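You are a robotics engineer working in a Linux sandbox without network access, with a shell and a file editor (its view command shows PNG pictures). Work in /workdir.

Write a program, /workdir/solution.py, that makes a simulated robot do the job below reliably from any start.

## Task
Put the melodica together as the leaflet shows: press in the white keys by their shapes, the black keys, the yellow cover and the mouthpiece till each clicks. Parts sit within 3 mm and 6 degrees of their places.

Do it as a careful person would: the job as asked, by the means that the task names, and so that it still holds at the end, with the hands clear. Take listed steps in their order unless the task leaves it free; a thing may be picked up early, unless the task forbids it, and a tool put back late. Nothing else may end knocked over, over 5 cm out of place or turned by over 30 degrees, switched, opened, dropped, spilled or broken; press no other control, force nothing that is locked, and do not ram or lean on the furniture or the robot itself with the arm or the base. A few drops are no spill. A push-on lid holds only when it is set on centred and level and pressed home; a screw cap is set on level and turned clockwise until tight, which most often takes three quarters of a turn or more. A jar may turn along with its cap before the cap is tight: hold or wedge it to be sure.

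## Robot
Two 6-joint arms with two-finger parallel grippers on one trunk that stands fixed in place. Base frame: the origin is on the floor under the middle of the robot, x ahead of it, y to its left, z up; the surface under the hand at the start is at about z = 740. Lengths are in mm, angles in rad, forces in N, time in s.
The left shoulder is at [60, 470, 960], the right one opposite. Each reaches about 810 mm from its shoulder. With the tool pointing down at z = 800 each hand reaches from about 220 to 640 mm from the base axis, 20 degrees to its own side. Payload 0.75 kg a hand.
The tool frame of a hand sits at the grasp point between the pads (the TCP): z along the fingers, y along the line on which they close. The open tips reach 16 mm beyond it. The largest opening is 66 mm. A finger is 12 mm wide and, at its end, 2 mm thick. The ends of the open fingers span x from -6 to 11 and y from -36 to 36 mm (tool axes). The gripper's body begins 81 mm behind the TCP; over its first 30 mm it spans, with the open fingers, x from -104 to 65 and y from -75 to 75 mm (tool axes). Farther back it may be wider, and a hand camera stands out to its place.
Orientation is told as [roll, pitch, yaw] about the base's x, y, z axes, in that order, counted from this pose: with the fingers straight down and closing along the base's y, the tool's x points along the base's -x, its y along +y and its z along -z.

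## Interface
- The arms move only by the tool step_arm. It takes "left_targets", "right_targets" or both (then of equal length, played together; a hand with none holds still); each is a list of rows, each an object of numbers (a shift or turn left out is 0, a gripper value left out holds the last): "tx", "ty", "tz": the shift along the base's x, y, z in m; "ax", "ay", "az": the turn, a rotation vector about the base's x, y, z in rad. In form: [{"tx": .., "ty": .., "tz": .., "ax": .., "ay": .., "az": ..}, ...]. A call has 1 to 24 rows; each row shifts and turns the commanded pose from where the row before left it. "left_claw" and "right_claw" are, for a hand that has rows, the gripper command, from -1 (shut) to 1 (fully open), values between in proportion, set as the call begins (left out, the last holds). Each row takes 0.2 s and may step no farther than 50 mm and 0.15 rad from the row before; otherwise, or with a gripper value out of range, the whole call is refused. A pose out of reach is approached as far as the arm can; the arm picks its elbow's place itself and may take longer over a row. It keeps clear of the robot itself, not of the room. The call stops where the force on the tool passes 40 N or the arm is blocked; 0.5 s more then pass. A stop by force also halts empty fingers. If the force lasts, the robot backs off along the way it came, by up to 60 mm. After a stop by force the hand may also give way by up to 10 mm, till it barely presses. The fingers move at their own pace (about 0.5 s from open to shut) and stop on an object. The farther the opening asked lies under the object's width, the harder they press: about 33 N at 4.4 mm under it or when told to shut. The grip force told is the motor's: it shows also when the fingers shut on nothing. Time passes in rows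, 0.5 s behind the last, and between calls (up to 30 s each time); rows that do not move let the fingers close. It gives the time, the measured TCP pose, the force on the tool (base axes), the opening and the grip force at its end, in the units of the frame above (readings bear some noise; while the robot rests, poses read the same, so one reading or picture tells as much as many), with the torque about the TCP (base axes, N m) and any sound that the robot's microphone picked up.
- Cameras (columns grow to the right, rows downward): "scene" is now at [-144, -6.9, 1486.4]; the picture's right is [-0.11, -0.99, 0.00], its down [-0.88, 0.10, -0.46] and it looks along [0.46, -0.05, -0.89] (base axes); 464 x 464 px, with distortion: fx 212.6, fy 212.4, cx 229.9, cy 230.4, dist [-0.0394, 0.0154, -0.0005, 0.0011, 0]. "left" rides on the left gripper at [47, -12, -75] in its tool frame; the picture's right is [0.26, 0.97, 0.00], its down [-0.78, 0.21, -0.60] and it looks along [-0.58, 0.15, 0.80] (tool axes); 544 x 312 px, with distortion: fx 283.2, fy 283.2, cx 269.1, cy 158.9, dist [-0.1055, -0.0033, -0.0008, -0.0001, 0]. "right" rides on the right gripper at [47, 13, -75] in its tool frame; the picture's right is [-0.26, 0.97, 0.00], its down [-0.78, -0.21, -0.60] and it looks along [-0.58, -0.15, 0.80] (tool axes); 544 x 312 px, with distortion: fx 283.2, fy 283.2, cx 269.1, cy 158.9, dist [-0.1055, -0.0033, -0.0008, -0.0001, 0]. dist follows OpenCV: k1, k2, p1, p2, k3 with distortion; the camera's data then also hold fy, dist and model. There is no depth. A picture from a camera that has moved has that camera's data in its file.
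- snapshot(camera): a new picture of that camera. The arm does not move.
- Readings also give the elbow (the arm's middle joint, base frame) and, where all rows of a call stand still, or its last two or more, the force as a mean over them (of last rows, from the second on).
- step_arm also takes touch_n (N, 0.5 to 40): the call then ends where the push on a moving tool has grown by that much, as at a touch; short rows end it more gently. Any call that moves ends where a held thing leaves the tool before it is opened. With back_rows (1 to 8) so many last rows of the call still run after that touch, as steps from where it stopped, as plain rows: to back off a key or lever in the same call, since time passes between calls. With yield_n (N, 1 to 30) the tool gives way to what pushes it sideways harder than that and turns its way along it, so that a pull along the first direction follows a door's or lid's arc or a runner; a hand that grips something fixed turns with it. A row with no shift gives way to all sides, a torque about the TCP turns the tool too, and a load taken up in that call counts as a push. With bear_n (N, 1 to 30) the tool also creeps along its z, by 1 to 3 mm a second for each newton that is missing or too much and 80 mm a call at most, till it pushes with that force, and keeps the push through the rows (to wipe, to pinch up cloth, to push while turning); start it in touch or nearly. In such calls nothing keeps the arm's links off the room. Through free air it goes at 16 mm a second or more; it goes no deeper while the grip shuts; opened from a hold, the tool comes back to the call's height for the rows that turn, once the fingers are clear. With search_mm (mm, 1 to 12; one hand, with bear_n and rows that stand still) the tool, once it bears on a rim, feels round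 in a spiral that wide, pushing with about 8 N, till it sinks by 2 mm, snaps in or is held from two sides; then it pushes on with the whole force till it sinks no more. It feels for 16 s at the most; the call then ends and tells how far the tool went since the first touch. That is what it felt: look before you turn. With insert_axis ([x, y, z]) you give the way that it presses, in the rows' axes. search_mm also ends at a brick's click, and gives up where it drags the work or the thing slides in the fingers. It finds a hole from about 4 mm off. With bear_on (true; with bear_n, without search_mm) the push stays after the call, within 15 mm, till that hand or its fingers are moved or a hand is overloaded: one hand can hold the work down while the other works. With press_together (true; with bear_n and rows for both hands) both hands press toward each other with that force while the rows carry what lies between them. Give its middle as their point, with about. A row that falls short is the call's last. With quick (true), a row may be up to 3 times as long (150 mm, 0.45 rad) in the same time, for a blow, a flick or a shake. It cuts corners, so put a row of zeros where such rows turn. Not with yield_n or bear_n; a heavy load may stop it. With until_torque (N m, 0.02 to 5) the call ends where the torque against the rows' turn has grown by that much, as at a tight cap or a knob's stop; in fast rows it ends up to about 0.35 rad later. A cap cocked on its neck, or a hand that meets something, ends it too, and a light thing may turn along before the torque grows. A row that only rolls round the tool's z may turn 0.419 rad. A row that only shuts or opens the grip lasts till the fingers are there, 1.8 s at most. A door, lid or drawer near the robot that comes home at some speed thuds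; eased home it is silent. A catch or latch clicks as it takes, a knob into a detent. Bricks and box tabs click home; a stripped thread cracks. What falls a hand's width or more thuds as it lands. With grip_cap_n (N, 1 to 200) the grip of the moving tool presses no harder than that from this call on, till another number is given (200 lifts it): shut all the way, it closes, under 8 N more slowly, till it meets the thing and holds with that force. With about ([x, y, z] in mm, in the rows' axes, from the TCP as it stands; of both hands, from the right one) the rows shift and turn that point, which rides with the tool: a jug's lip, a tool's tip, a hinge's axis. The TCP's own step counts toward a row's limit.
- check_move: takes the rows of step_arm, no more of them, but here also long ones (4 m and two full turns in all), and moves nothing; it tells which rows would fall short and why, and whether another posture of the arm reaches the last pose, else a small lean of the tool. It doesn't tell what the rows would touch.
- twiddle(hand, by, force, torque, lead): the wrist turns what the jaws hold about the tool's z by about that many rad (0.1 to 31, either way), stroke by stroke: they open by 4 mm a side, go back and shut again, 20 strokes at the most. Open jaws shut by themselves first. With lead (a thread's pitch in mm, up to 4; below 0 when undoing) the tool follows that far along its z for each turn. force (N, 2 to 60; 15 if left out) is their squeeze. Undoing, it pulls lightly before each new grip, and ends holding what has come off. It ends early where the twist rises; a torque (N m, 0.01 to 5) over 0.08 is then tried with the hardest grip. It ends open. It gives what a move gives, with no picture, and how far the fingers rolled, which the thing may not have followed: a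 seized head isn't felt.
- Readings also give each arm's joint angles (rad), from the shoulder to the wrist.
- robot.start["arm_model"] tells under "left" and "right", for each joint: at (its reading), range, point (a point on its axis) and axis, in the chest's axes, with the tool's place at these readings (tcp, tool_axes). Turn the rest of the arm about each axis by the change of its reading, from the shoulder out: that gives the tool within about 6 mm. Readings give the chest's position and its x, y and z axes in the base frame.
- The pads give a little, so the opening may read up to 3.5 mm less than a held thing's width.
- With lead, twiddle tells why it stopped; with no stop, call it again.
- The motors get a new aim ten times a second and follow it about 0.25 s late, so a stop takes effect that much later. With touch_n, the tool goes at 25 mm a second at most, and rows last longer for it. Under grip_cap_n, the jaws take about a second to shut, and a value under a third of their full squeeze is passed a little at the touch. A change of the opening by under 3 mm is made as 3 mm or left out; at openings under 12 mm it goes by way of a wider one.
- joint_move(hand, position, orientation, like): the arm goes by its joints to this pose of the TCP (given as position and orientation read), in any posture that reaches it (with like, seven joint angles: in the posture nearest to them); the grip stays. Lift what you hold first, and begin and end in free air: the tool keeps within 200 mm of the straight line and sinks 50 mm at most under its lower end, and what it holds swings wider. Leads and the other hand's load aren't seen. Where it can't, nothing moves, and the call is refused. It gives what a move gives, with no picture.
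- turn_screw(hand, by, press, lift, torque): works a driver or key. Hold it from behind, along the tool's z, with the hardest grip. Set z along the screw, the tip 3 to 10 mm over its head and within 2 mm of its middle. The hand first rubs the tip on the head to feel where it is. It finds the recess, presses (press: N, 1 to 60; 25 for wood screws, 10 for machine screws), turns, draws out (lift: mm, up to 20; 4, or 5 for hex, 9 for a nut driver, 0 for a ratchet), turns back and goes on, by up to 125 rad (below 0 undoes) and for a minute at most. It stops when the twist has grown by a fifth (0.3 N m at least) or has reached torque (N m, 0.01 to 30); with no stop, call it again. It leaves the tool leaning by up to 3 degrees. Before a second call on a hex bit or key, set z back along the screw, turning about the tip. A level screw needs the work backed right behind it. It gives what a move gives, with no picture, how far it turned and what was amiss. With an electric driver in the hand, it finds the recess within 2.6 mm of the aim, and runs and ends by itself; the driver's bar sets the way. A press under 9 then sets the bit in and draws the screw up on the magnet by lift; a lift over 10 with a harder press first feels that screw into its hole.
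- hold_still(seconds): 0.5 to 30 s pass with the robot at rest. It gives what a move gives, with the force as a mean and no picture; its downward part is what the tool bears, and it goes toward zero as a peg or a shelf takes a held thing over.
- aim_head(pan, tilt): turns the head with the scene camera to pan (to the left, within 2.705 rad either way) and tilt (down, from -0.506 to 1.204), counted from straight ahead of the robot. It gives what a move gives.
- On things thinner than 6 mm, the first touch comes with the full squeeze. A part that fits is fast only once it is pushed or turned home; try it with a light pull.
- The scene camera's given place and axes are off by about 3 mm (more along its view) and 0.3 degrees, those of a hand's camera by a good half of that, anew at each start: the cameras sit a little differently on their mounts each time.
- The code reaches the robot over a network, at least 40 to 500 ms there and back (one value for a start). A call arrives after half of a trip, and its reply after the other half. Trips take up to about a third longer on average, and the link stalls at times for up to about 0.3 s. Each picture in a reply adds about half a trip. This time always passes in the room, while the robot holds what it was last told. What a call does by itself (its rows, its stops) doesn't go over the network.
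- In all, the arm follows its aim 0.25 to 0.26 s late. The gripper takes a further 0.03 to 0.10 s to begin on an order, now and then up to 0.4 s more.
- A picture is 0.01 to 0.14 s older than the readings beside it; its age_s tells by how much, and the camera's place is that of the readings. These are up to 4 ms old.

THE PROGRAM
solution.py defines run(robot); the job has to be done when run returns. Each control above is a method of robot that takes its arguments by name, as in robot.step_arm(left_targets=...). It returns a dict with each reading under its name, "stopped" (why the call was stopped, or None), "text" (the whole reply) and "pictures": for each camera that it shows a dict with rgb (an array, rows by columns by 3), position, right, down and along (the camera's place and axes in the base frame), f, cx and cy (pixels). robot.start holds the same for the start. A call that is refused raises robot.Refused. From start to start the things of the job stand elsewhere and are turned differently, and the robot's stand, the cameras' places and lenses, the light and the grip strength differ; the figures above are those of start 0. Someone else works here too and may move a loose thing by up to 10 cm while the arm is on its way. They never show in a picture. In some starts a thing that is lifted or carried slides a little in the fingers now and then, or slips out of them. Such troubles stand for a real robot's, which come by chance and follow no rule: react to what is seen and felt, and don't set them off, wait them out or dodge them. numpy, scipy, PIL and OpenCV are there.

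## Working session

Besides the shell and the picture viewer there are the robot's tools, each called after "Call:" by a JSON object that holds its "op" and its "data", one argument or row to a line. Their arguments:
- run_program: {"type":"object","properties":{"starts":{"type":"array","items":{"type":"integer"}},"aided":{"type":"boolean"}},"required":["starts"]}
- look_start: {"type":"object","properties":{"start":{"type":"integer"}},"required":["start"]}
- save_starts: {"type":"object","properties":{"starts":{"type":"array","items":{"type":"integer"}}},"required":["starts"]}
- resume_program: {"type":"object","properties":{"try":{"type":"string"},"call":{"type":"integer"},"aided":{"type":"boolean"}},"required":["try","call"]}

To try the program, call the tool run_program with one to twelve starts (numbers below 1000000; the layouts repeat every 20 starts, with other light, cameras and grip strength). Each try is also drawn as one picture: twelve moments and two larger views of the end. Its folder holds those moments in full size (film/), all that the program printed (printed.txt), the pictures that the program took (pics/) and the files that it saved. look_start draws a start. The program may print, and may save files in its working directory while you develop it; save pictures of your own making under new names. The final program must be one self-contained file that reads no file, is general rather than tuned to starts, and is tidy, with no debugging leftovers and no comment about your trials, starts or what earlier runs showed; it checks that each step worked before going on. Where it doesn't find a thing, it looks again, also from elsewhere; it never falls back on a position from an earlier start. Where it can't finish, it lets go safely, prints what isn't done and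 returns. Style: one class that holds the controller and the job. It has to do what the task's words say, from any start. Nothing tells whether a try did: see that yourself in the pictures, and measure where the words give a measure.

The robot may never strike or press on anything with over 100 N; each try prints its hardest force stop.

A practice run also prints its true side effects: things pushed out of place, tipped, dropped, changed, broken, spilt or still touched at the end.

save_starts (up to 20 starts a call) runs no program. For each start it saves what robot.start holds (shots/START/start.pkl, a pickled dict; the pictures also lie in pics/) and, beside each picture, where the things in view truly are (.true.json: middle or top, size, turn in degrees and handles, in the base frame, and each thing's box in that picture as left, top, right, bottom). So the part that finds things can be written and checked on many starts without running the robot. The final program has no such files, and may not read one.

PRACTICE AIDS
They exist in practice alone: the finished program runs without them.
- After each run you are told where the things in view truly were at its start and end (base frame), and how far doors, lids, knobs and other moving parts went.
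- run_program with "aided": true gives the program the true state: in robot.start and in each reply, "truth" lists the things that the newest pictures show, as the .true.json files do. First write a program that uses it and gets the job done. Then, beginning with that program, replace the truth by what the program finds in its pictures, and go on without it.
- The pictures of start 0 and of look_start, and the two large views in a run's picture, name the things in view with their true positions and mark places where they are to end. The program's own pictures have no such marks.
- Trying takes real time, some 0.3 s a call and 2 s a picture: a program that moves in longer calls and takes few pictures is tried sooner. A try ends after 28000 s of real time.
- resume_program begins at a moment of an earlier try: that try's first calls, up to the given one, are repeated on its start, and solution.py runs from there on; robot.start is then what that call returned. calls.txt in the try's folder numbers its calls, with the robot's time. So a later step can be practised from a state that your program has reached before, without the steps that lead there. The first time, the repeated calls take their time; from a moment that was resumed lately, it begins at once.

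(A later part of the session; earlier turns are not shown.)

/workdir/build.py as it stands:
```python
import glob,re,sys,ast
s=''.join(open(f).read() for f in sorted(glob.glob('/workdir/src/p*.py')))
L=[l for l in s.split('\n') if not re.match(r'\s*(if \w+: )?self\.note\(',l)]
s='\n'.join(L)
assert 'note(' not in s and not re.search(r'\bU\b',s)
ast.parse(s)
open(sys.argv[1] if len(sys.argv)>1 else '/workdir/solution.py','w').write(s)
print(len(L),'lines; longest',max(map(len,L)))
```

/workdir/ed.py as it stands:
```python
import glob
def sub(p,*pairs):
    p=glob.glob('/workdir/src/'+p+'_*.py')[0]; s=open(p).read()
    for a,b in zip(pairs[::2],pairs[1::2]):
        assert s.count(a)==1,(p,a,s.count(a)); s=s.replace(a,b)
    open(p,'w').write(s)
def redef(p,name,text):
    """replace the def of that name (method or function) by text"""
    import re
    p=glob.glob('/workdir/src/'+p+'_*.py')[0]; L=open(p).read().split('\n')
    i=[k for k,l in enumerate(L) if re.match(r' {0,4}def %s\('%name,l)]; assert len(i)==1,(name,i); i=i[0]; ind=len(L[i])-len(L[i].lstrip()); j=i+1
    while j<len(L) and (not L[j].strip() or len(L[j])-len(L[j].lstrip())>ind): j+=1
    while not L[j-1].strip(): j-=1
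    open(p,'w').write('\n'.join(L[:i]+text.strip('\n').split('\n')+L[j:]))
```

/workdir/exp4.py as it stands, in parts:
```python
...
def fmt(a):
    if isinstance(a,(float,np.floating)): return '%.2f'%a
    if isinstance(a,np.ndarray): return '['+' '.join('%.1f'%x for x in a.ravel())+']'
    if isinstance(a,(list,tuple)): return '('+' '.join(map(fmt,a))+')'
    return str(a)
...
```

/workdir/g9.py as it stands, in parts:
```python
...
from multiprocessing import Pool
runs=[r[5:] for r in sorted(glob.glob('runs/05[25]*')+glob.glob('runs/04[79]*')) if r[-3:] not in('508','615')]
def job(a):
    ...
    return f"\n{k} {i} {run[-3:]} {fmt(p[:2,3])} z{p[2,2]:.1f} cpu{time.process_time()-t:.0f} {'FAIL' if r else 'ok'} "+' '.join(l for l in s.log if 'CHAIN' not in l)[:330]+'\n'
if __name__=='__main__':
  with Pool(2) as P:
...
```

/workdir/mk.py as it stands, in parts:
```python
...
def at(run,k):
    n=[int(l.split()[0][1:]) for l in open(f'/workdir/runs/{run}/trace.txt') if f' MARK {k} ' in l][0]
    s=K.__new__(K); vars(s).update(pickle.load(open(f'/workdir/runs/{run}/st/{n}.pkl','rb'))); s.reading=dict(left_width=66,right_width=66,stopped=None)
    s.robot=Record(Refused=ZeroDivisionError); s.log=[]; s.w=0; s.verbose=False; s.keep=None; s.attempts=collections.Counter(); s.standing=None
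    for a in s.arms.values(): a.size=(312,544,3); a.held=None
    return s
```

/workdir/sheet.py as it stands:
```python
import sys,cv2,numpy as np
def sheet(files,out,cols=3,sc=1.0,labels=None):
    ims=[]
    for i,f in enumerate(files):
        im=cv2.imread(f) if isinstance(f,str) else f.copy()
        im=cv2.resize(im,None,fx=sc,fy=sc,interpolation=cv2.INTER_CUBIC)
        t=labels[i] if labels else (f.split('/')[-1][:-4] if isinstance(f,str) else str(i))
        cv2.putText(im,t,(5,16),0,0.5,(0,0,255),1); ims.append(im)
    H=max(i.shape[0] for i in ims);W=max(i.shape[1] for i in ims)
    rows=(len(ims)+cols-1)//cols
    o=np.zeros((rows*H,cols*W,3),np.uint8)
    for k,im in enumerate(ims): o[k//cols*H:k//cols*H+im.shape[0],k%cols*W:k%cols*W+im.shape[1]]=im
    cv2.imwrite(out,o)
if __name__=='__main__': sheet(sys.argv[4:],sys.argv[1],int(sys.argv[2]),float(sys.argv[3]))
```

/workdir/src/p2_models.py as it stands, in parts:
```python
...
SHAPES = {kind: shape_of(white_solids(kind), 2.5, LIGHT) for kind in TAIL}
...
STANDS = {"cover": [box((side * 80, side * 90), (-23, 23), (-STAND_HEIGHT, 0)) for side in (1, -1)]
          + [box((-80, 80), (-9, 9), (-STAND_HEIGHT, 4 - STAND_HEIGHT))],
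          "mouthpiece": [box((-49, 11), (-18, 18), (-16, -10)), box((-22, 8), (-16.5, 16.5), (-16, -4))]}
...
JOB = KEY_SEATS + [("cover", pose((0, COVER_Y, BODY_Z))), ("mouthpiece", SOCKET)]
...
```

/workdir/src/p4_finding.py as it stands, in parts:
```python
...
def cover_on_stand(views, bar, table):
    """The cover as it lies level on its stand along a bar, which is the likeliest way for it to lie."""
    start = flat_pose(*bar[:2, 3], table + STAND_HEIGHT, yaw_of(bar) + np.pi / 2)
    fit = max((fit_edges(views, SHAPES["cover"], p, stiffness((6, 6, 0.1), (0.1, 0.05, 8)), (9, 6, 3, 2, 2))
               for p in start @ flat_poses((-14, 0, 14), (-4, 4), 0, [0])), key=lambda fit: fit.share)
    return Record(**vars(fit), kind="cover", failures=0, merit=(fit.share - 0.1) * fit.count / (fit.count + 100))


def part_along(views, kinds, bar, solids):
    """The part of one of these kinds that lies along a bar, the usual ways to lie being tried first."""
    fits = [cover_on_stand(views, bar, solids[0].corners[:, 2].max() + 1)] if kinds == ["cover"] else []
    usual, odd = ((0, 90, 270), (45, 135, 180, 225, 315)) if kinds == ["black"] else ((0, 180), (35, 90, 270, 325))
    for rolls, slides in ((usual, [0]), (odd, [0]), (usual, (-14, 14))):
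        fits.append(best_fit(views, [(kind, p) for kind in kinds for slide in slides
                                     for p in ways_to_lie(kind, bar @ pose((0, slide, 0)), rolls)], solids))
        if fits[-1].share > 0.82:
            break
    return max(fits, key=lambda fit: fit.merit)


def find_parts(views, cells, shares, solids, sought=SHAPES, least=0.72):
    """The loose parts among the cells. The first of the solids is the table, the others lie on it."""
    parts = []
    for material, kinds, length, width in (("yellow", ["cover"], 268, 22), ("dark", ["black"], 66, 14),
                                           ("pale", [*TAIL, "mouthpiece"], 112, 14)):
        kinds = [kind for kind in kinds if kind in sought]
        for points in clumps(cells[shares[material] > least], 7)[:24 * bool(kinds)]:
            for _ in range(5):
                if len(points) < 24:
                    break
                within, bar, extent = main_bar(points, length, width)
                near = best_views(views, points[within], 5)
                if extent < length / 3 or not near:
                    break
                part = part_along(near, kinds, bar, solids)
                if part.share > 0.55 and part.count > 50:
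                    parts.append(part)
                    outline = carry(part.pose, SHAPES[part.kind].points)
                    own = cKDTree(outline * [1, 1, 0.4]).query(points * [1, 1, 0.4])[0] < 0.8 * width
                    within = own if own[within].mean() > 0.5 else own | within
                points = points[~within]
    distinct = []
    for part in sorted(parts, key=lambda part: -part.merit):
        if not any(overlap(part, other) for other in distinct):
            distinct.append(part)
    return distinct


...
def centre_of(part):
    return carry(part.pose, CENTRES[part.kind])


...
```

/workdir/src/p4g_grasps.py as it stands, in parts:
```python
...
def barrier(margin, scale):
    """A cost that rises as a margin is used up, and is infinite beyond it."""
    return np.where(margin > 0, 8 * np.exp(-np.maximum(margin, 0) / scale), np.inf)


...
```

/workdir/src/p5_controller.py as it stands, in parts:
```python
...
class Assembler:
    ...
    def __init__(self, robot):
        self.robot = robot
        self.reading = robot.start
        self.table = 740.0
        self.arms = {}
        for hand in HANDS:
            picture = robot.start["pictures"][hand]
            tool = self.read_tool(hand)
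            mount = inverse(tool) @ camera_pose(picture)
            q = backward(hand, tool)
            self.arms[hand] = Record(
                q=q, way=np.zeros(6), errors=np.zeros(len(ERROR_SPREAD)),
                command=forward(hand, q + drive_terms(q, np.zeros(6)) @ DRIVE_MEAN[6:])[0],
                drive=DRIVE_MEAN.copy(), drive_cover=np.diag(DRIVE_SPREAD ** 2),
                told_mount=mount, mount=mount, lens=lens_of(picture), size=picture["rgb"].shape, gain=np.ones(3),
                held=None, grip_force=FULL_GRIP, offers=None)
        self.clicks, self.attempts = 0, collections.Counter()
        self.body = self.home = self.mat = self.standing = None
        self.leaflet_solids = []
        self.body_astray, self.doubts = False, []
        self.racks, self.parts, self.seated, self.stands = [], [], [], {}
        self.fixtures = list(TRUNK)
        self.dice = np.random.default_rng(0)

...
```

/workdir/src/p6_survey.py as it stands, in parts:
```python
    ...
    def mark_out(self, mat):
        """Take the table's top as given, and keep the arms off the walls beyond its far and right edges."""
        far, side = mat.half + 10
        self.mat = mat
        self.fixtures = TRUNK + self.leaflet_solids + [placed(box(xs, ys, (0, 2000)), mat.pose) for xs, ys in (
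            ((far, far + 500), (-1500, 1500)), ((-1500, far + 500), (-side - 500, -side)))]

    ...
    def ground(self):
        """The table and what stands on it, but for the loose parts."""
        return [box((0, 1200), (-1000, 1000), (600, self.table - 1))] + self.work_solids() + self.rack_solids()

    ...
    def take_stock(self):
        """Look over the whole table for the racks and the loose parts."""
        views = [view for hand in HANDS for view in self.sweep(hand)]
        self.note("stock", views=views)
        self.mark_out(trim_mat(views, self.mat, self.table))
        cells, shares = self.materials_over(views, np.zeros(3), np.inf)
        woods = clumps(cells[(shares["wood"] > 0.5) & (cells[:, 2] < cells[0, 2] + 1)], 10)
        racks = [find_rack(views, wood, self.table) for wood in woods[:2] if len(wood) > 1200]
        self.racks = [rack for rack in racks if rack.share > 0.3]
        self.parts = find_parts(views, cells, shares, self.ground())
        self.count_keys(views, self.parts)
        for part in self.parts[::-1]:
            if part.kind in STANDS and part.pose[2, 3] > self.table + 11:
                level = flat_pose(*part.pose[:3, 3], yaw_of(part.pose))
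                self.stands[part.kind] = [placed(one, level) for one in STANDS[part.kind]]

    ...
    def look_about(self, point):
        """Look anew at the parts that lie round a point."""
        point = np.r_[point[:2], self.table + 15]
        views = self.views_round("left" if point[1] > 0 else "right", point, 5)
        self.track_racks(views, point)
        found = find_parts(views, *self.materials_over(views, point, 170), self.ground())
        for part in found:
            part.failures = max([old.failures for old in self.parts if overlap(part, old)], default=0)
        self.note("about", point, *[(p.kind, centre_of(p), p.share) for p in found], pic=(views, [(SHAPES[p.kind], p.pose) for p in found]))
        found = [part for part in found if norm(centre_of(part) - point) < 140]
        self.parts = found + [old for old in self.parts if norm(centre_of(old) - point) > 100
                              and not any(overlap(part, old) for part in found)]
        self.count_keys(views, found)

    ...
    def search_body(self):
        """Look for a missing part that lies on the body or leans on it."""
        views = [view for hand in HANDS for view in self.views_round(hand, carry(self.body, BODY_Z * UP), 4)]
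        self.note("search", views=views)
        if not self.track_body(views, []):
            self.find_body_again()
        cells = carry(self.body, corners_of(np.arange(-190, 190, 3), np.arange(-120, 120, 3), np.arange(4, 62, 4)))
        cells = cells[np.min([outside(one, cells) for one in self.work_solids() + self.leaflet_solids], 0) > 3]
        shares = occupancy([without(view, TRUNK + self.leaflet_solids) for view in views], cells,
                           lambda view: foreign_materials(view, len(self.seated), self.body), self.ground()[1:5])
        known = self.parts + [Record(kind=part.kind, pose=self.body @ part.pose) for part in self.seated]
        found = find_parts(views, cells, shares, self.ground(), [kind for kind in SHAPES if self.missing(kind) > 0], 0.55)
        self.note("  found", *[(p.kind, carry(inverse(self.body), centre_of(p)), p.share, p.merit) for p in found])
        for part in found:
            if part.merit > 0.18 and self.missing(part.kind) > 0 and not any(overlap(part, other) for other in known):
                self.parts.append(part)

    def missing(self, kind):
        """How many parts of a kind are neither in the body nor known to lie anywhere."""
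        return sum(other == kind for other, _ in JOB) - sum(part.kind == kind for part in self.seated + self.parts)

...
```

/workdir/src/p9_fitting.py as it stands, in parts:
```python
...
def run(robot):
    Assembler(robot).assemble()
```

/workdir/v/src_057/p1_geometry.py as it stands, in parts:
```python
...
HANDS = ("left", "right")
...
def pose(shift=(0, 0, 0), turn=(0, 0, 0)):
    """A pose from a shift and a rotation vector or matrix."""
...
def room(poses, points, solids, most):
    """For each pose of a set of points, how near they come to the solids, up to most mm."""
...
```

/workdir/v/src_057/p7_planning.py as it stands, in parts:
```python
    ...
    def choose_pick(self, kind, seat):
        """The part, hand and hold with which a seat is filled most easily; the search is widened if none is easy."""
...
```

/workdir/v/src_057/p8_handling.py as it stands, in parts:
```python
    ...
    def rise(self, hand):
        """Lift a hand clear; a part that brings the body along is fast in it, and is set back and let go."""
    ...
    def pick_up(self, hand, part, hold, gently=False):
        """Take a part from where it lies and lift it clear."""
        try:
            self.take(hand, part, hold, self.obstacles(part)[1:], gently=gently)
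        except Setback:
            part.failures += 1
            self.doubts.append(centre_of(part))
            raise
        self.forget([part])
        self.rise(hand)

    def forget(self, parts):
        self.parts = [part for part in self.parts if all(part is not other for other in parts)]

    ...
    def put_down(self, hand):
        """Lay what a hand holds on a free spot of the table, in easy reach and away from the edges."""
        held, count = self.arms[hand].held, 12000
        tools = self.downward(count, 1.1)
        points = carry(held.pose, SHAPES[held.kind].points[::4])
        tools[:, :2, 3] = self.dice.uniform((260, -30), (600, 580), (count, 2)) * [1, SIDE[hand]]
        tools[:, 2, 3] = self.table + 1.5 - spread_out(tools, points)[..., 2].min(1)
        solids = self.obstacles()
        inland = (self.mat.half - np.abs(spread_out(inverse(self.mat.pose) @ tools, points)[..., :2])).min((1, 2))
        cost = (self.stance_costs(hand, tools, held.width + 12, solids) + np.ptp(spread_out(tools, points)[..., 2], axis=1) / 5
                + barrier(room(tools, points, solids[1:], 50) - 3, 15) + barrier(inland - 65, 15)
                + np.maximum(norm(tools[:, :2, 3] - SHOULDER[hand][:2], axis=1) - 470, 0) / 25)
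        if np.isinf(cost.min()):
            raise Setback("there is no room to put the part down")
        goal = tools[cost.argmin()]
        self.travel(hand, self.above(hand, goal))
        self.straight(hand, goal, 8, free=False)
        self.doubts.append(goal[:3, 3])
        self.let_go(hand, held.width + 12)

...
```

```bash
cd /workdir && cat src/p9_fitting.py
```

```text
    # ------------------------------------------------------------ watching the body

    def work(self):
        """The body with the parts that are in it, as one shape."""
        return assembled(len(self.seated))

    def body_prior(self, shift, turn):
        return dict(prior=stiffness((shift, shift, 0.2), (0.06, 0.06, turn)),
                    mean=flat_pose(*self.body[:2, 3], self.table, yaw_of(self.body)))

    def lookalikes(self):
        """The solids against which the next part does not show: the black keys that are in, if it is one."""
        return [placed(SHAPES["black"].solids[1], self.body @ part.pose) for part in self.seated
                if part.kind == "black" and len(self.seated) < len(KEY_SEATS)]

    def track_body(self, views, screens):
        """Follow the body near its known place; tells whether it is there.

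        Its keys and holes repeat, so that edges alone also fit a body that has been moved.
        """
        fit = max((fit_edges(views, self.work(), self.body, reaches=reaches, screens=screens, **self.body_prior(4, 2))
                   for reaches in ((14, 9, 5, 3), (4, 3))), key=lambda fit: fit.share)
        for xs, ys in (([0], (-14, -7, 7, 14)), (PITCH * np.array([-1, -0.5, 0.5, 1]), [0]), ([0], (-7, 7))):
            if fit.share < 0.72:
                others = [fit_edges(views, self.work(), start, reaches=(9, 5, 3), screens=screens, **self.body_prior(10, 2))
                          for start in fit.pose @ flat_poses(xs, ys, 0, [0])]
                fit = max([fit] + [other for other in others if other.share > fit.share + 0.05], key=lambda one: one.share)
        mismatch = colour_mismatch([without(view, screens + self.leaflet_solids) for view in views], fit.pose, len(self.seated))
        self.note("body", fit.share, twist(inverse(self.body) @ fit.pose) * U, mismatch)
        if mismatch > max(fit.share - 0.38, 0.12) or apart(fit.pose, self.body)[0] > 16 and fit.share < 0.7:
            return False
        self.body = fit.pose
        return True

    def watch(self, hands):
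        """Pictures from the hands. The first that shows the body tells where it is; the others are set right by it."""
        views, holder = [self.look(hand) for hand in hands], self.holder()
        screens = self.load_solids(holder, self.tool(holder)) if holder else []
        there = self.track_body(views, screens)
        fits = [(view, fit_edges([view], self.work(), self.body, reaches=(4, 3, 2), screens=screens,
                                 **self.body_prior(0.4, 0.1))) for view in views]
        self.note("bodies", [(f.share, f.count) for _, f in fits], twist(inverse(fits[0][1].pose) @ fits[-1][1].pose) * U)
        for view, fit in fits:
            view.clear *= bool(fit.share > 0.3 or fit.count < 200)
        fits = [(view, fit) for view, fit in fits if fit.share > 0.4 and fit.count > 30]
        if not there or not fits:
            self.body_astray = True
            raise Setback("the body is not where it was")
        self.body = fits[0][1].pose
        for view, fit in fits:
            view.pose = self.body @ inverse(fit.pose) @ view.pose
        return [without(view, self.lookalikes()) for view in views]

    def post_watch(self, hand, kind, p, postures, elsewhere=False):
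        """Take a hand to where its camera adds most to the other's view of a part, and is out of its way."""
        other, arm, probe = OTHER[hand], self.arms[hand], self.blank_view(hand)
        if self.opening(hand) < 50:
            self.grip(hand, FULL_OPENING, 1)
        solids = sum((self.arm_obstacles(other, q) for q in postures), [])
        centre = carry(p, CENTRES[kind])
        for count, farthest in ((300, 240), (1500, 340)):
            tools = self.viewpoints(hand, ring(centre, 2, 25), (120, farthest), 1.15, count, solids)[:100]
            if elsewhere:
                tools = tools[norm(((tools - self.tool(hand)) @ arm.mount)[:, :3, 3], axis=1) > 60]
            if len(tools) > 25:
                break
        if not len(tools):
            raise Setback("the %s camera cannot get at the seat" % hand)
        first = true_tool(other, self.arms[other].errors, postures[-1])
        screens = [placed(one, first) for one in hand_solids(other, 14)] + self.ground()[1:5]
        ray = unit((inverse(p) @ first @ self.arms[other].mount)[:3, 3] - CENTRES[kind])
        merits = []
        for tool in tools:
            probe.pose = tool @ arm.mount
            slope = visible_edges(without(probe, self.lookalikes()), shaded(kind), p, screens).slope
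            ends, depth = np.minimum(np.abs([slope[:, LENGTHWISE[kind]], slope @ ray]), 2).sum(1) + 1e-3
            merits.append(1 / (1 / ends + 2 / depth) / (3000 + effort_between(self.joints_for(hand, tool), arm.q)))
        self.travel(hand, tools[np.argmax(merits)])

    def find_body_again(self):
        """Look for a body that has been moved, from above and then from near by; propped up, it stays astray."""
        for hand in HANDS:
            self.park(hand)
        rough = find_body(self.overview(), self.mat)
        rough = rough @ flat_pose(0, 0, self.table - rough[2, 3], np.pi * (rough[:2, 0] @ self.body[:2, 0] < 0))
        views = self.views_round(OTHER[self.holder() or "left"], carry(rough, BODY_Z * UP), 3)
        fit = max((fit_edges(views, self.work(), start, stiffness((10, 10, 0.2), (0.06, 0.06, 4)), (12, 8, 5, 3, 2))
                   for start in [self.body, *rough @ flat_poses((-10, 0, 10), (-12, 0, 12, 24), 0, [0])]),
                  key=lambda fit: fit.share)
        self.note("again", fit.share, twist(inverse(self.body) @ fit.pose) * U, twist(inverse(rough) @ fit.pose) * U)
        if fit.share < 0.6:
            propped = max((fit_edges(views, self.work(), start @ tilt, stiffness(10, 3), (16, 12, 8, 5, 3, 2))
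                           for start in (fit.pose, rough) for tilt in PROPPED), key=lambda fit: fit.share)
            self.note("propped", propped.share, twist(inverse(fit.pose) @ propped.pose) * U)
            fit = propped if propped.share > fit.share + 0.15 else fit
        if fit.share < 0.35:
            raise Setback("the body was not made out")
        self.body, self.body_astray = fit.pose, fit.pose[2, 2] < np.cos(0.9 * DEG)

    def best_place(self, kind):
        """Where the body should stand for the next part: near its own place, in easy reach, and with room round it."""
        steps = np.arange(-30, 31, 6)
        places = np.concatenate([[self.body], self.home @ flat_poses(steps, steps, 0, [0])])
        off = norm(places[:, :2, 3] - self.home[:2, 3], axis=1)
        solids = self.obstacles()[1 + len(self.work_solids()):]
        stretch = np.maximum(places[:, 0, 3] - 455, 0) * (kind != "mouthpiece")
        cost = np.minimum(off / 12, 7) ** 2 + stretch / 2.5 - room(places, BODY.points, solids, 14) / 3
        cost[1:] += 20 * (off[1:] > 31)
        cost[0] += 20 * (off[0] > 38) + (apart(self.body, self.home)[1] / (6 * DEG)) ** 2 - 5 + 100 * self.body_astray
        if kind == "mouthpiece":
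            way = np.vstack([ring(carry(SOCKET, (-out, 0, 0)), 0, 10) for out in range(0, 73, 4)])
            cost += np.minimum(barrier(room(places, way, solids, 15) - 1.5, 5), 8) * 3
        for place in places[np.argsort(cost)]:
            gaps = room([blend(self.body, place, share) for share in np.linspace(0, 1, 15)], BODY.points, solids, 1)
            if gaps.min() > gaps[0] - 4:
                break
        return place

    def slide_body(self, place):
        """Slide the body to a place by a part that is in it near its middle, if one can be held."""
        options = []
        for seated, hand in itertools.product(self.seated[::-1], HANDS):
            if abs(seated.pose[0, 3]) < 35 and apart(place, self.body)[0] > 0.1:
                holds = self.picks(hand, Record(kind=seated.kind, pose=self.body @ seated.pose))
                holds.pose = seated.pose @ holds.pose
                holds = charged(holds, self.stance_costs(hand, place @ holds.pose, holds.opening, self.fixtures)
                                + norm(spread_out(holds.pose, [TIP])[:, 0, :2], axis=1) / 30 - holds.width / 10)
                options += [(hand, hold) for hold in each(varied(holds, 1))]
        if options:
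            hand, hold = min(options, key=lambda option: option[1].cost)
            self.park(OTHER[hand])
            self.grip(hand, hold.opening, 1)
            self.travel(hand, self.above(hand, self.body @ hold.pose @ pose(-25 * UP)))
            self.settle(hand, self.body @ hold.pose @ pose(-15 * UP))
            self.settle(hand, self.body @ hold.pose, 2)
            self.grip(hand, 0, 4)
            grasp = inverse(self.body) @ self.tool(hand)
            for _ in range(2):
                self.straight(hand, place @ grasp, 4, free=False)
            self.note("slide", hand, twist(inverse(self.body) @ place) * U, twist(inverse(self.body) @ self.tool(hand) @ inverse(grasp)) * U, self.opening(hand), hold.width)
            self.body, self.body_astray = place, True
            self.let_go(hand, hold.opening)
            self.find_body_again()

    # ------------------------------------------------------------ setting parts in

    def push(self, ways, forces, far=20.0):
        """Push with each hand its way, harder each time, till a click is heard or a hand has gone so far.

        A single hand also gives up once it slides off sideways or meets the force limit. Against
        each other the arms are so soft that a hard push has to be short, or they count as blocked.
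        """
        starts, clicks = {hand: self.tool(hand) for hand in ways}, self.clicks
        for force in forces:
            commands, quick = {}, len(ways) > 1 and force > FORCES[1]
            for hand, way in ways.items():
                gone = (self.tool(hand) - starts[hand])[:3, 3] @ way
                q, ahead = (self.joints_for(hand, shifted(starts[hand], (gone + more) * way)) for more in (0, 2))
                lead = force * way @ jacobian(hand, q)[:3] / JOINT_STIFFNESS
                sliding = np.clip((ahead - q) / 0.001, -1, 1)
                commands[hand] = [self.command_for(hand, q + share * (lead + ahead - q), min(3 * share, 1) * sliding)
                                  for share in (SHORT_PULSE if quick else PULSE)]
            self.send(self.within_row_limits(commands, 2.9 if quick else 1), quick=quick)
            self.note("push", force, self.clicks - clicks, *[(self.tool(h) - starts[h])[:3, 3] @ self.body[:3, :3] for h in ways], self.reading["stopped"])
            moves = {hand: (self.tool(hand) - starts[hand])[:3, 3] for hand in ways}
            astray = self.reading["stopped"] or any(norm(np.cross(moves[hand], way)) > 5 for hand, way in ways.items())
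            if self.clicks > clicks or max(map(norm, moves.values())) > far or astray and len(ways) == 1:
                break

    def brace(self, hand):
        """Set a hand's open fingers against the body's far end, in line with the socket."""
        tools = []
        for tilt, turn, height in itertools.product(np.arange(-10, 41, 10) * DEG, (0, np.pi), (22, 27)):
            tool = pose((0, SOCKET[1, 3], height), rotations(1, tilt) @ FINGERS_DOWN @ rotations(2, turn)) @ pose(-TIP)
            tips = carry(tool, hand_points(hand, 40, True)[0])
            tools.append(shifted(tool, (BODY.corners[:, 0].max() - tips[tips[:, 2] < BODY_Z, 0].min(), 0, 0)))
        clear = self.body @ shifted(np.array(tools), (7, 0, 0))
        cost = (self.stance_costs(hand, clear, 40, self.obstacles()) + clear[:, 2, 3] / 5 + 8 * clear[:, 2, 2]
                - 2 * clear[:, :3, 0] @ self.body[:3, 0])
        if np.isinf(cost.min()):
            raise Setback("the body's far end is out of reach")
        self.grip(hand, 40, 1)
        self.travel(hand, self.above(hand, clear[cost.argmin()]))
        self.settle(hand, clear[cost.argmin()], 2)
        self.straight(hand, self.body @ shifted(tools[cost.argmin()], (0.5, 0, 0)), 3, free=False)

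    def ways_in(self, hand, kind):
        """Which way a hand pushes a part home, and the other hand the body if it would slide."""
        way = self.body[:3, :3] @ INWARD[kind]
        return {hand: way, OTHER[hand]: -way} if kind == "mouthpiece" else {hand: way}

    def insert(self, hand, seat):
        """Line the held part up with its seat, start it there and let go."""
        held, other = self.arms[hand].held, OTHER[hand]
        kind, mouth = held.kind, MOUTH[held.kind]
        seat = seat @ SYMMETRY[kind][self.setting_costs(hand, kind, seat, self.hold_of(hand)).argmin()]

        def goal(out):
            return self.body @ shifted(seat, -out * INWARD[kind]) @ inverse(held.pose)

        def offsets():
            return misfit(kind, inverse(self.body @ seat) @ self.tool(hand) @ held.pose)

        def post(elsewhere):
            self.post_watch(other, kind, goal(mouth + 5) @ held.pose,
                            self.joints_for(hand, np.array([hover, goal(0)])), elsewhere)

        def measure(moves):
            views = self.watch((hand, other))
            while not self.track_held(hand, views, self.ground()[1:]) and moves:
                if len(views) > 1 + moves:
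                    raise Setback("the part was not made out in the fingers")
                post(True)
                views = [view for view in views if view.hand == other] + self.watch((hand, other))
            if moves and kind in TAIL:
                self.check_shape(hand, views)
            self.note("  off", offsets().outs, offsets().beside, twist(inverse(self.body @ seat) @ self.tool(hand) @ held.pose) * U)
            return offsets()

        def at_mouth(off):
            return off.out < mouth + 1.7 and off.beside < 1.3 or off.out < mouth - 0.2 and off.beside < 2.5

        def landed(off):
            gap = room(self.tool(hand), hand_points(hand, round(held.width), True)[0], self.work_solids(), 3)[0]
            return kind in PEGS and gap < (2.2 if "push" in done else 1) and off.out < mouth + 0.5 and off.beside < 1.2

        def started(off):
            return (self.clicks > clicks or off.out < STARTED + 0.3 and off.beside < 2
                    or off.outs.min() < STARTED - 2 and off.out < mouth + 1.3 and off.beside < 1.4)

        hover, clicks = self.above(hand, goal(mouth + 8)), self.clicks
        self.travel(hand, hover)
        post(False)
        measure(2)
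        if np.isinf(self.setting_costs(hand, kind, seat, self.hold_of(hand), STARTED + 1.2).min()):
            raise Setback("the part has shifted in the fingers")
        self.settle(hand, goal(mouth + 8), 3)
        measure(2)
        if kind == "mouthpiece":
            self.brace(other)
        aim, done, self.standing = np.inf, ["move"], clicks
        for _ in range(40):
            off = measure(0) if aim < mouth + 2 or done[-1] != "move" else offsets()
            if started(off) or done.count("push") == 4:
                break
            if landed(off) and "regrip" not in done:
                done.append("regrip")
                self.grip_higher(hand)
            elif at_mouth(off) and done[-1] != "push":
                done.append("push")
                self.push(self.ways_in(hand, kind), FORCES[:min(1 + done.count("push"), 3)], max(off.out - 5, 0))
            else:
                done.append("move")
                onward = off.beside < 1.1 and aim > mouth - 3 and not at_mouth(off)
                aim = min(max(off.out - 5.5, mouth - 1.5), aim - 2.5) if onward else mouth + 5.5
                self.note("  line", off.out, off.beside, aim)
                self.straight(hand, goal(aim), 6, free=aim > mouth + 3.5)
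                if self.reading["stopped"]:
                    break
        if not started(off):
            self.straight(hand, goal(mouth + 8), 6, free=False)
            raise Setback("the part did not find its seat")
        if self.clicks == clicks and np.ptp(off.outs) < 3:
            free = kind != "cover" and crowding(hand, goal(0)[None], held.width, self.obstacles(), np.zeros(1))[0] < np.inf
            if free or off.out > STARTED - 1:
                self.push(self.ways_in(hand, kind), FORCES[1:2 + free * (2 if kind == "mouthpiece" else 1)])
        self.let_go(hand, held.width + 6)

    def inspect(self, hand, kind, seat):
        """How a part stands in or on its seat; None if it is not there. After a click it is most likely home."""
        views, loose = self.watch((hand, OTHER[hand])), np.abs(INWARD[kind]) > 0

        def best(starts, prior):
            fits = [fit_edges(views, shaded(kind), self.body @ start, prior, reaches, self.ground()[1:])
                    for start in starts for reaches in ((5, 3, 2), (2, 2))]
            for fit in fits:
                vars(fit).update(vars(misfit(kind, inverse(self.body @ seat) @ fit.pose)))
                fit.merit = fit.share + 0.15 * (abs(fit.out) < 1.8 and self.clicks > self.standing)
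            return max(fits, key=lambda fit: fit.merit)

        fit = best([shifted(seat, -out * INWARD[kind]) for out in (0, 3, 6, 9)],
                   stiffness(np.where(loose, 4, 0.3), np.where(np.arange(3) == LENGTHWISE[kind], 0.3, 1)))
        if fit.merit < 0.72 and kind in PEGS:
            feet = seat @ flat_poses((-2, 2), (-6, -2, 2), 0, [0])
            astray = best([foot @ pose(turn=roll * np.eye(3)[LENGTHWISE[kind]]) @ pose(PEG_LENGTH * UP)
                           for foot in feet for roll in (-0.3, 0, 0.3)], stiffness(2, 3))
            fit = astray if astray.share > max(fit.merit + 0.08, 0.6) else fit
        self.note("inspect", fit.share, fit.count, fit.out, fit.beside, twist(inverse(self.body @ seat) @ fit.pose) * U, pic=(views, [(SHAPES[kind], fit.pose)]))
        return fit if fit.merit > 0.58 else None

    def press(self, kind, seat, outs, forces):
        """Press a standing part home with closed fingertips, a slanting cover at its high end; tells which hand did it."""
        spot = PRESS_SPOTS[kind] + outs.max() * UP
        if kind == "cover" and np.ptp(outs) > 2:
            spot[0] = 0.7 * PEGS[kind][outs.argmax()][0]
        spot = carry(self.body @ seat, spot)
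        turns = corners_of(np.arange(8) * np.pi / 4, (0, 0.2, 0.4), np.arange(12) * np.pi / 6)
        tools = shifted(leaning(*turns.T), spot + 6 * UP) @ pose(-TIP)
        costs = {hand: self.stance_costs(hand, tools, 0, self.obstacles()) + 30 * tools[:, 2, 2]
                 + effort_between(self.joints_for(hand, tools), self.arms[hand].q) / 300 for hand in HANDS}
        hand = min(HANDS, key=lambda hand: costs[hand].min())
        if np.isinf(costs[hand].min()):
            raise Setback("the seat is out of reach")
        tool, clicks = tools[costs[hand].argmin()], self.clicks
        self.grip(hand, 0, 1)
        self.travel(hand, self.above(hand, shifted(tool, 12 * UP)))
        self.settle(hand, tool, 1.5)
        self.straight(hand, shifted(tool, -8 * UP), 4, free=False)
        if self.clicks == clicks:
            self.push({hand: -UP}, forces)
        self.straight(hand, shifted(tool, 30 * UP), free=False)
        self.grip(hand, 40)
        return hand

    def press_mouthpiece(self, seat, out):
        """Take the started mouthpiece anew, near the socket, and push it home against the other hand."""
        part = Record(kind="mouthpiece", pose=self.body @ shifted(seat, -out * INWARD["mouthpiece"]))
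        hand = "left" if self.body[1, 0] < 0 else "right"
        holds = self.picks(hand, Record(kind=part.kind, pose=self.body @ shifted(seat, 2 * INWARD[part.kind])))
        if not len(holds.cost):
            raise Setback("the mouthpiece is out of reach")
        self.brace(OTHER[hand])
        lever = -spread_out(holds.pose, [TIP])[:, 0, 0]
        self.take(hand, part, some(holds, (holds.cost + lever / 5).argmin()), self.ground()[1:])
        self.push(self.ways_in(hand, part.kind), FORCES)
        self.let_go(hand, self.arms[hand].held.width + 8)
        return hand

    def mount(self, kind, seat):
        """Put one part in, or go on with it."""
        self.attempts[len(self.seated)] += 1
        if self.holder():
            self.standing = None
            if self.attempts[len(self.seated)] % 2:
                self.put_down(self.holder())
        if self.body_astray:
            self.find_body_again()
        if self.body_astray and not self.holder():
            self.slide_body(self.best_place(kind))
        if self.standing is None and not self.holder():
            self.clear_doubts(kind)
            started = [part for part in self.parts if part.kind == kind and self.in_seat(part, seat)]
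            self.forget(started)
            self.standing = self.clicks if started else None
        if self.standing is None:
            if not self.holder() and not any(map(self.on_body, self.parts)):
                self.slide_body(self.best_place(kind))
            hand = self.fetch(kind, seat)
            self.insert(hand, seat)
        else:
            hand = self.face(kind, seat)
        self.drive_home(hand, kind, seat)

    def drive_home(self, hand, kind, seat):
        """Press a started part till it is heard and seen to be home; one that has missed its holes counts as loose."""
        for presses in range(3):
            if kind == "mouthpiece" or presses:
                self.rise(OTHER[hand])
                self.post_watch(OTHER[hand], kind, self.body @ seat, [self.arms[hand].q])
            off = self.inspect(hand, kind, seat)
            if not off or off.missed:
                self.find_body_again()
                off = self.inspect(self.face(kind, seat), kind, seat)
            if not off:
                self.standing = None
                self.doubts.append((self.body @ seat)[:3, 3])
                raise Setback("the part did not stay in its seat")
            clicked, on_rim = self.clicks > self.standing, off.out > MOUTH[kind] - 0.8
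            heard, seen = clicked and off.out < 2.5 + 0.75 * presses, presses == 2 and off.out < 1.5 and off.share > 0.65
            if (heard or seen) and not off.missed:
                self.standing = None
                self.seated.append(Record(kind=kind, pose=seat))
                return
            if (off.missed or on_rim and presses) and (presses == 2 or not clicked):
                self.standing = None
                self.parts.append(Record(**vars(off), kind=kind, failures=1))
                raise Setback("the part has missed its seat")
            if presses < 2 and kind == "mouthpiece":
                hand = self.press_mouthpiece(seat, off.out)
            elif presses < 2:
                hand = self.press(kind, seat, off.outs, FORCES[1:3 if clicked or on_rim else 4 + presses])
        raise Setback("the part did not go home")

    def in_seat(self, part, seat):
        """Whether a part that has just been found as a loose one may in fact be started in the seat."""
        offs = [misfit(part.kind, p) for p in inverse(self.body @ seat) @ part.pose @ SYMMETRY[part.kind]]
        return not part.failures and any(off.out < MOUTH[part.kind] and off.beside < 6 for off in offs)

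    def face(self, kind, seat):
        """Point both cameras at a seat; tells the nearer hand."""
        centre = carry(self.body @ seat, CENTRES[kind])
        hand = "left" if centre[1] > 0 else "right"
        tools = self.viewpoints(hand, centre, (140, 220), 0.6, 40, [])
        if not len(tools):
            raise Setback("the %s camera cannot get at the seat" % hand)
        self.travel(hand, tools[0])
        self.post_watch(OTHER[hand], kind, self.body @ seat, [self.arms[hand].q])
        return hand

    # ------------------------------------------------------------ the job

    def persist(self, tries, step, *arguments):
        """Do a step, starting anew after each setback; tells the last setback if it never worked."""
        for _ in range(tries):
            try:
                for hand in HANDS:
                    self.rise(hand)
                step(*arguments)
                return None
            except (Setback, self.robot.Refused) as setback:
                trouble = str(setback)
                self.note("SETBACK", trouble)
        return trouble

    def assemble(self):
        """The whole job, in the leaflet's order."""
        trouble = self.persist(5, self.calibrate) or self.persist(3, self.take_stock)
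        for kind, seat in JOB:
            trouble = trouble or self.persist(12, self.mount, kind, seat)
        self.finish(trouble)

    def finish(self, trouble):
        """Free the hands, take them clear and tell what is not done."""
        if self.holder():
            self.persist(3, self.put_down, self.holder())
        if not trouble and apart(self.body, self.home)[0] > 40:
            self.persist(1, self.slide_body, self.best_place("mouthpiece"))
        for hand in HANDS:
            self.persist(3, self.park, hand)
        if trouble:
            left = collections.Counter(NAMES[kind] for kind, _ in JOB[len(self.seated):])
            print("Stopped: %s. Not in place: %s." % (trouble, ", ".join("%d x %s" % (n, name) for name, n in left.items())))
        else:
            print("All parts are in place.")


def run(robot):
    Assembler(robot).assemble()
```

```bash
cd /workdir && cat > e_.py <<'EOF'
from ed import *
sub('p4','''def part_along(views, kinds, bar, solids):''','''def part_along(views, kinds, bar, solids, handled):''',
'''    fits = [cover_on_stand(views, bar, solids[0].corners[:, 2].max() + 1)] if kinds == ["cover"] else []
''','''    on_stand = kinds == ["cover"] and "cover" not in handled
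    fits = [cover_on_stand(views, bar, solids[0].corners[:, 2].max() + 1)] if on_stand else []
''','''which is the likeliest way for it to lie."""''','''which is its likeliest way to lie till it is handled."""''',
'def find_parts(views, cells, shares, solids, sought=SHAPES','def find_parts(views, cells, shares, solids, handled, sought=SHAPES',
'part_along(near, kinds, bar, solids)','part_along(near, kinds, bar, solids, handled)')
sub('p6','find_parts(views, cells, shares, self.ground())','find_parts(views, cells, shares, self.ground(), self.handled)',
'point, 170), self.ground())','point, 170), self.ground(), self.handled)',
'''        found = find_parts(views, cells, shares, self.ground(), [kind for kind in SHAPES if self.missing(kind) > 0], 0.55)
''','''        sought = [kind for kind in SHAPES if self.missing(kind) > 0]
        found = find_parts(views, cells, shares, self.ground(), self.handled, sought, 0.55)
''','if part.kind in STANDS and part.pose','if part.kind in STANDS.keys() - self.handled and part.pose')
sub('p5','self.body_astray, self.doubts = False, []','self.body_astray, self.doubts, self.handled = False, [], set()')
sub('p8','''        self.forget([part])
        self.rise(hand)''','''        self.forget([part])
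        self.handled.add(part.kind)
        self.rise(hand)''')
EOF
PYTHONPATH=. python e_.py && sed -i "s/s.standing=None$/s.standing=None; s.handled=set()/" mk.py && cat exp4.py res2.py && grep -n "import\|exec" dev.py | head
```

```text
from exp3 import *
import dev,os
dev.U=U
def fmt(a):
    if isinstance(a,(float,np.floating)): return '%.2f'%a
    if isinstance(a,np.ndarray): return '['+' '.join('%.1f'%x for x in a.ravel())+']'
    if isinstance(a,(list,tuple)): return '('+' '.join(map(fmt,a))+')'
    return str(a)
def state(s): return {k:v for k,v in vars(s).items() if k not in('robot','reading')}
class X(Assembler):
    def note(s,*a,pic=None,views=None):
        n=s.robot.n
        print('#%d t%.0f'%(n,s.reading['time_s']),*map(fmt,a),file=open('trace.txt','a'))
        if a[0]=='SETBACK': print('#%d k%d'%(n,len(s.seated)),a[1],file=open('setbacks.txt','a'))
        if pic:
            os.makedirs('d',exist_ok=True); names={id(v):k for k,v in SHAPES.items()}
            V=[Record(**vars(v)|dict(rgb=cv2.imencode('.png',v.rgb)[1],clear=cv2.imencode('.png',v.clear)[1])) for v in pic[0]]
            pickle.dump(dict(views=V,items=[(names.get(id(sh),'work'),p) for sh,p in pic[1]],k=len(s.seated),body=s.body,held={h:s.arms[h].held for h in HANDS},tools={h:s.tool(h) for h in HANDS}),open('d/%d.pkl'%n,'wb'))
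        if views: pickle.dump(dict(views=views,things=list(s.robot.things.values()),state=state(s),n=n),open('scan%s.pkl'%(n if s.seated or s.racks else ''),'wb'))
    def mark(s):
        os.makedirs('st',exist_ok=True); pickle.dump(state(s),open('st/%d.pkl'%s.robot.n,'wb')); s.note('MARK',len(s.seated),'cpu',time.process_time())
    def mount(s,kind,seat):
        s.mark(); Assembler.mount(s,kind,seat)
    def go_on(s,upto=19,tries=8):
        trouble=None
        for kind,seat in JOB[len(s.seated):upto]: trouble=trouble or s.persist(tries,s.mount,kind,seat)
        s.mark(); s.finish(trouble)
def resumed(robot,run,n):
    s=X.__new__(X); vars(s).update(pickle.load(open(f'/workdir/runs/{run}/st/{n}.pkl','rb'))); s.robot=Spy(robot); s.robot.n=n
    s.reading=robot.start
    for a in s.arms.values(): a.size=(312,544,3)
    if 'left_width' not in s.reading: s.reading=s.robot.hold_still(seconds=0.5)
    return s
def loadd(run,n):
    d=pickle.load(open(glob.glob(f'/workdir/runs/{run}/d/{n}.pkl')[0],'rb'))
    for v in d['views']: v.rgb=cv2.imdecode(v.rgb,-1); v.clear=cv2.imdecode(v.clear,-1)
    d['shapes']=[(assembled(d['k']) if k=='work' else SHAPES[k],p) for k,p in d['items']]
    return d
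def midway(robot,run,mark,n):
    s=resumed(robot,run,mark); d=loadd(run,n); s.body=d['body']; s.robot.n=n; s.reading=s.robot.hold_still(seconds=0.5)
    for h in HANDS: s.arms[h].held=d['held'][h]; s.arms[h].q=backward(h,s.read_tool(h)); s.forget_command(h)
    return s
def verdict(s):
    T=s.robot.snapshot(camera='scene').get('truth')
    if not T or not s.seated: return
    pickle.dump(T,open('end.pkl','wb'))
    T=[t for t in T if t['name'].endswith(('key','cover','mouthpiece'))]; B=np.array([t['centre'] for t in T])
    C=np.array([carry(s.body@p.pose,(SHAPES[p.kind].corners.min(0)+SHAPES[p.kind].corners.max(0))/2) for p in s.seated]); i=cKDTree(B).query(C)[1]
    E=(B[i]-C)@s.body[:3,:3]; E-=np.median(E,0)
    print('END',' '.join('%s%.0f,%.0f,%.0f/%d'%(p.kind[0],*e,T[j]['tilt']) for p,e,j in zip(s.seated,E,i) if abs(e).max()>1.3 or T[j]['tilt']>0 or p.kind in STANDS))
import sys; sys.path.insert(0,'/workdir')
from exp4 import *
def run(robot):
    st=os.getcwd().split('start')[-1]; RUN='055_start'+st
    N=[int(l.split()[0][1:]) for l in open(f'/workdir/runs/{RUN}/trace.txt') if ' MARK 17 ' in l][0]
    s=resumed(robot,RUN,N); s.mark_out(s.mat); kind,seat=JOB[17]
    for h in HANDS: s.rise(h)
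    part,hand,chain=s.choose_pick(kind,seat); s.pick_up(hand,part,chain.holds[0])
    plain=s.downward
    if st in('602','611','619'):
        def tilted(n,lean):
            T=plain(12*n,1.3); k=np.abs((T@s.arms[hand].held.pose)[:,2,:3]); T=T[(k[:,0]<.05)&(k[:,1]>.88)]; return s.dice.choice(T,n)
        s.downward=tilted; s.table+=12
    s.put_down(hand)
    if 'downward' in vars(s): del s.downward; s.table-=12
    s.go_on(18,tries=10)
1:import glob,pickle,json,time,sys
2:import linecache
3:_src=''.join(open(f).read() for f in sorted(glob.glob('/workdir/src/p*.py'))); linecache.cache['<all>']=(len(_src),None,_src.splitlines(True),'<all>'); exec(compile(_src,'<all>','exec'))
4:from sheet import sheet
36:        from scipy.linalg import block_diag
```

```bash
cd /workdir && time timeout 570 python g9.py "[(17,i) for i in range(100,124)]"
```

```text
........................
real	0m35.133s
user	0m58.825s
sys	0m0.197s
```

```bash
cd /workdir && time timeout 570 python g9.py "[(17,i) for i in range(124,300)]"
```

```text
...n.........................................................n...........n......
real	9m30.009s
user	0m0.551s
sys	0m0.054s
```

```bash
cd /workdir && pkill -f g9.py; time timeout 570 python g9.py "[(17,204),(17,205)]"
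```

```text
n.
real	4m17.282s
user	4m9.018s
sys	0m5.675s
```

```bash
cd /workdir && cat > g13.py <<'EOF'
from mk import *
from multiprocessing import Pool
runs=[r[5:] for r in sorted(glob.glob('runs/05[25]*')+glob.glob('runs/04[79]*')) if r[-3:] not in('508','615')]
def job(a):
    k,i=a; cv2.setNumThreads(1); rng=np.random.default_rng(i+1000*k); run=runs[rng.integers(len(runs))]
    s=at(run,k); kind,seat=JOB[k]; s.mark_out(s.mat); s.dice=rng
    try:
        for h in HANDS: s.rise(h)
        part,hand,chain=s.choose_pick(kind,seat); s.pick_up(hand,part,chain.holds[0]); s.put_down(hand)
    except Exception as e: return f'{run} {e!r}\n'
    s.parts.append(s.lying); c=s.choose_pick(kind,seat)
    return f"{run[-3:]} {hand} {fmt(centre_of(s.lying))} z{s.lying.pose[2,2]:.2f} fix{room(s.lying.pose,SHAPES[kind].points,s.fixtures,300)[0]:.0f} {c and round(float(c[2].cost))}\n"
if __name__=='__main__':
  with Pool(2) as P:
    for r in P.imap(job,eval(sys.argv[1])): print(r,end='',flush=True)
EOF
time timeout 570 python g13.py "[(17,i) for i in range(40)]"
```

```text
318 right [499.3 -513.4 753.2] z0.84 fix105 9
313 right [498.2 -493.6 753.2] z0.84 fix103 22
400 right [436.9 -496.2 768.2] z0.89 fix109 8
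409 right [442.9 -372.9 768.1] z0.89 fix117 6
618 right [499.5 -504.2 753.4] z0.84 fix91 9
311 right [582.4 -318.4 752.7] z0.84 fix26 16
501 right [592.2 -421.2 754.9] z1.00 fix64 6
608 right [609.0 -407.0 767.7] z0.89 fix46 6
314 right [491.3 -553.4 752.5] z0.84 fix93 11
616 left [512.1 410.6 752.8] z0.84 fix201 18
407 right [540.4 -254.2 753.3] z0.84 fix1 33
406 right [518.8 -530.0 753.3] z0.84 fix125 10
415 left [556.9 470.3 752.8] z0.84 fix136 11
602 right [468.0 -302.1 754.3] z1.00 fix118 9
604 right [590.8 -453.3 754.9] z1.00 fix12 6
305 left [421.5 352.9 768.5] z0.89 fix157 5
505 left [481.0 272.2 753.6] z0.84 fix34 11
506 right [494.9 -567.6 768.0] z0.89 fix92 20
318 right [456.2 -523.3 753.2] z0.84 fix86 10
518 right [510.8 -508.6 753.4] z0.84 fix100 9
416 left [532.2 420.0 752.8] z0.84 fix221 18
319 left [524.7 447.1 752.5] z0.84 fix213 13
512 right [581.0 -430.8 753.7] z0.84 fix101 14
410 right [597.3 -500.6 753.3] z0.84 fix99 None
405 right [451.6 -165.4 768.5] z0.89 fix22 6
314 right [533.5 -382.7 754.4] z1.00 fix29 6
512 right [541.9 -534.7 768.6] z0.89 fix124 6
513 right [571.5 -422.6 753.2] z0.84 fix77 23
419 left [536.2 437.4 754.7] z1.00 fix217 7
618 right [539.7 -345.4 755.3] z1.00 fix26 6
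610 right [611.8 -481.6 754.8] z1.00 fix123 7
513 right [383.0 -109.8 755.0] z1.00 fix176 11
616 left [599.8 427.2 754.6] z1.00 fix196 9
513 right [570.1 -491.2 753.2] z0.84 fix114 None
619 left [355.4 335.0 752.7] z0.84 fix158 13
400 right [491.3 -487.4 753.3] z0.84 fix125 11
317 right [455.8 -205.4 754.6] z1.00 fix17 7
616 left [491.5 142.7 752.8] z0.84 fix16 26
603 right [595.2 -476.3 754.8] z1.00 fix118 7
313 right [547.7 -437.4 755.1] z1.00 fix79 8
real	1m22.034s
user	2m32.396s
sys	0m4.329s
```

```bash
cd /workdir && cat > e_.py <<'EOF'
from ed import *
sub('p8','barrier(inland - 65, 15)','barrier(inland - 65, 40)')
EOF
PYTHONPATH=. python e_.py && time timeout 570 python g13.py "[(17,i) for i in range(120)]" > v/g13.txt; grep -c . v/g13.txt; grep "None\|Setb" v/g13.txt; awk '{print $NF}' v/g13.txt | sort -n | uniq -c | tr '\n' ' '
```

```text
120
602 right [573.8 -490.8 752.4] z0.84 fix115 None
301 right [498.9 -473.8 753.2] z0.84 fix131 None
405 right [538.2 -480.6 753.6] z0.84 fix112 None
603 right [560.8 -521.3 753.0] z0.84 fix99 None
      4 None       7 5      24 6      17 7       2 8      11 9       8 10       7 11       4 12       5 13       3 14       5 15       3 16       5 17       2 18       4 19       1 20       4 22       1 23       1 26       1 27       1 33 
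real	4m3.445s
user	7m34.048s
sys	0m12.584s
```

```bash
cd /workdir && time timeout 570 python g13.py "[(k,i) for k in (0,3,6,9,11,14,18) for i in range(8)]" > v/g13.txt; grep -c . v/g13.txt; grep "None\|Setb\|Err" v/g13.txt; awk '{print $NF}' v/g13.txt | sort -n | uniq -c | tr '\n' ' '; python build.py; python -m pyflakes solution.py; rm -rf v/src_060; cp -r src v/src_060
```

```text
56
052_start511 TypeError('cannot unpack non-iterable NoneType object')
      1 object')       3 1       3 2       5 3       1 4       5 5       5 6       6 7       1 9       7 10       2 11       6 12       4 13       1 14       4 16       2 19 2781 lines; longest 130
real	1m54.410s
user	3m36.453s
sys	0m2.744s
python3.13: No module named pyflakes
```

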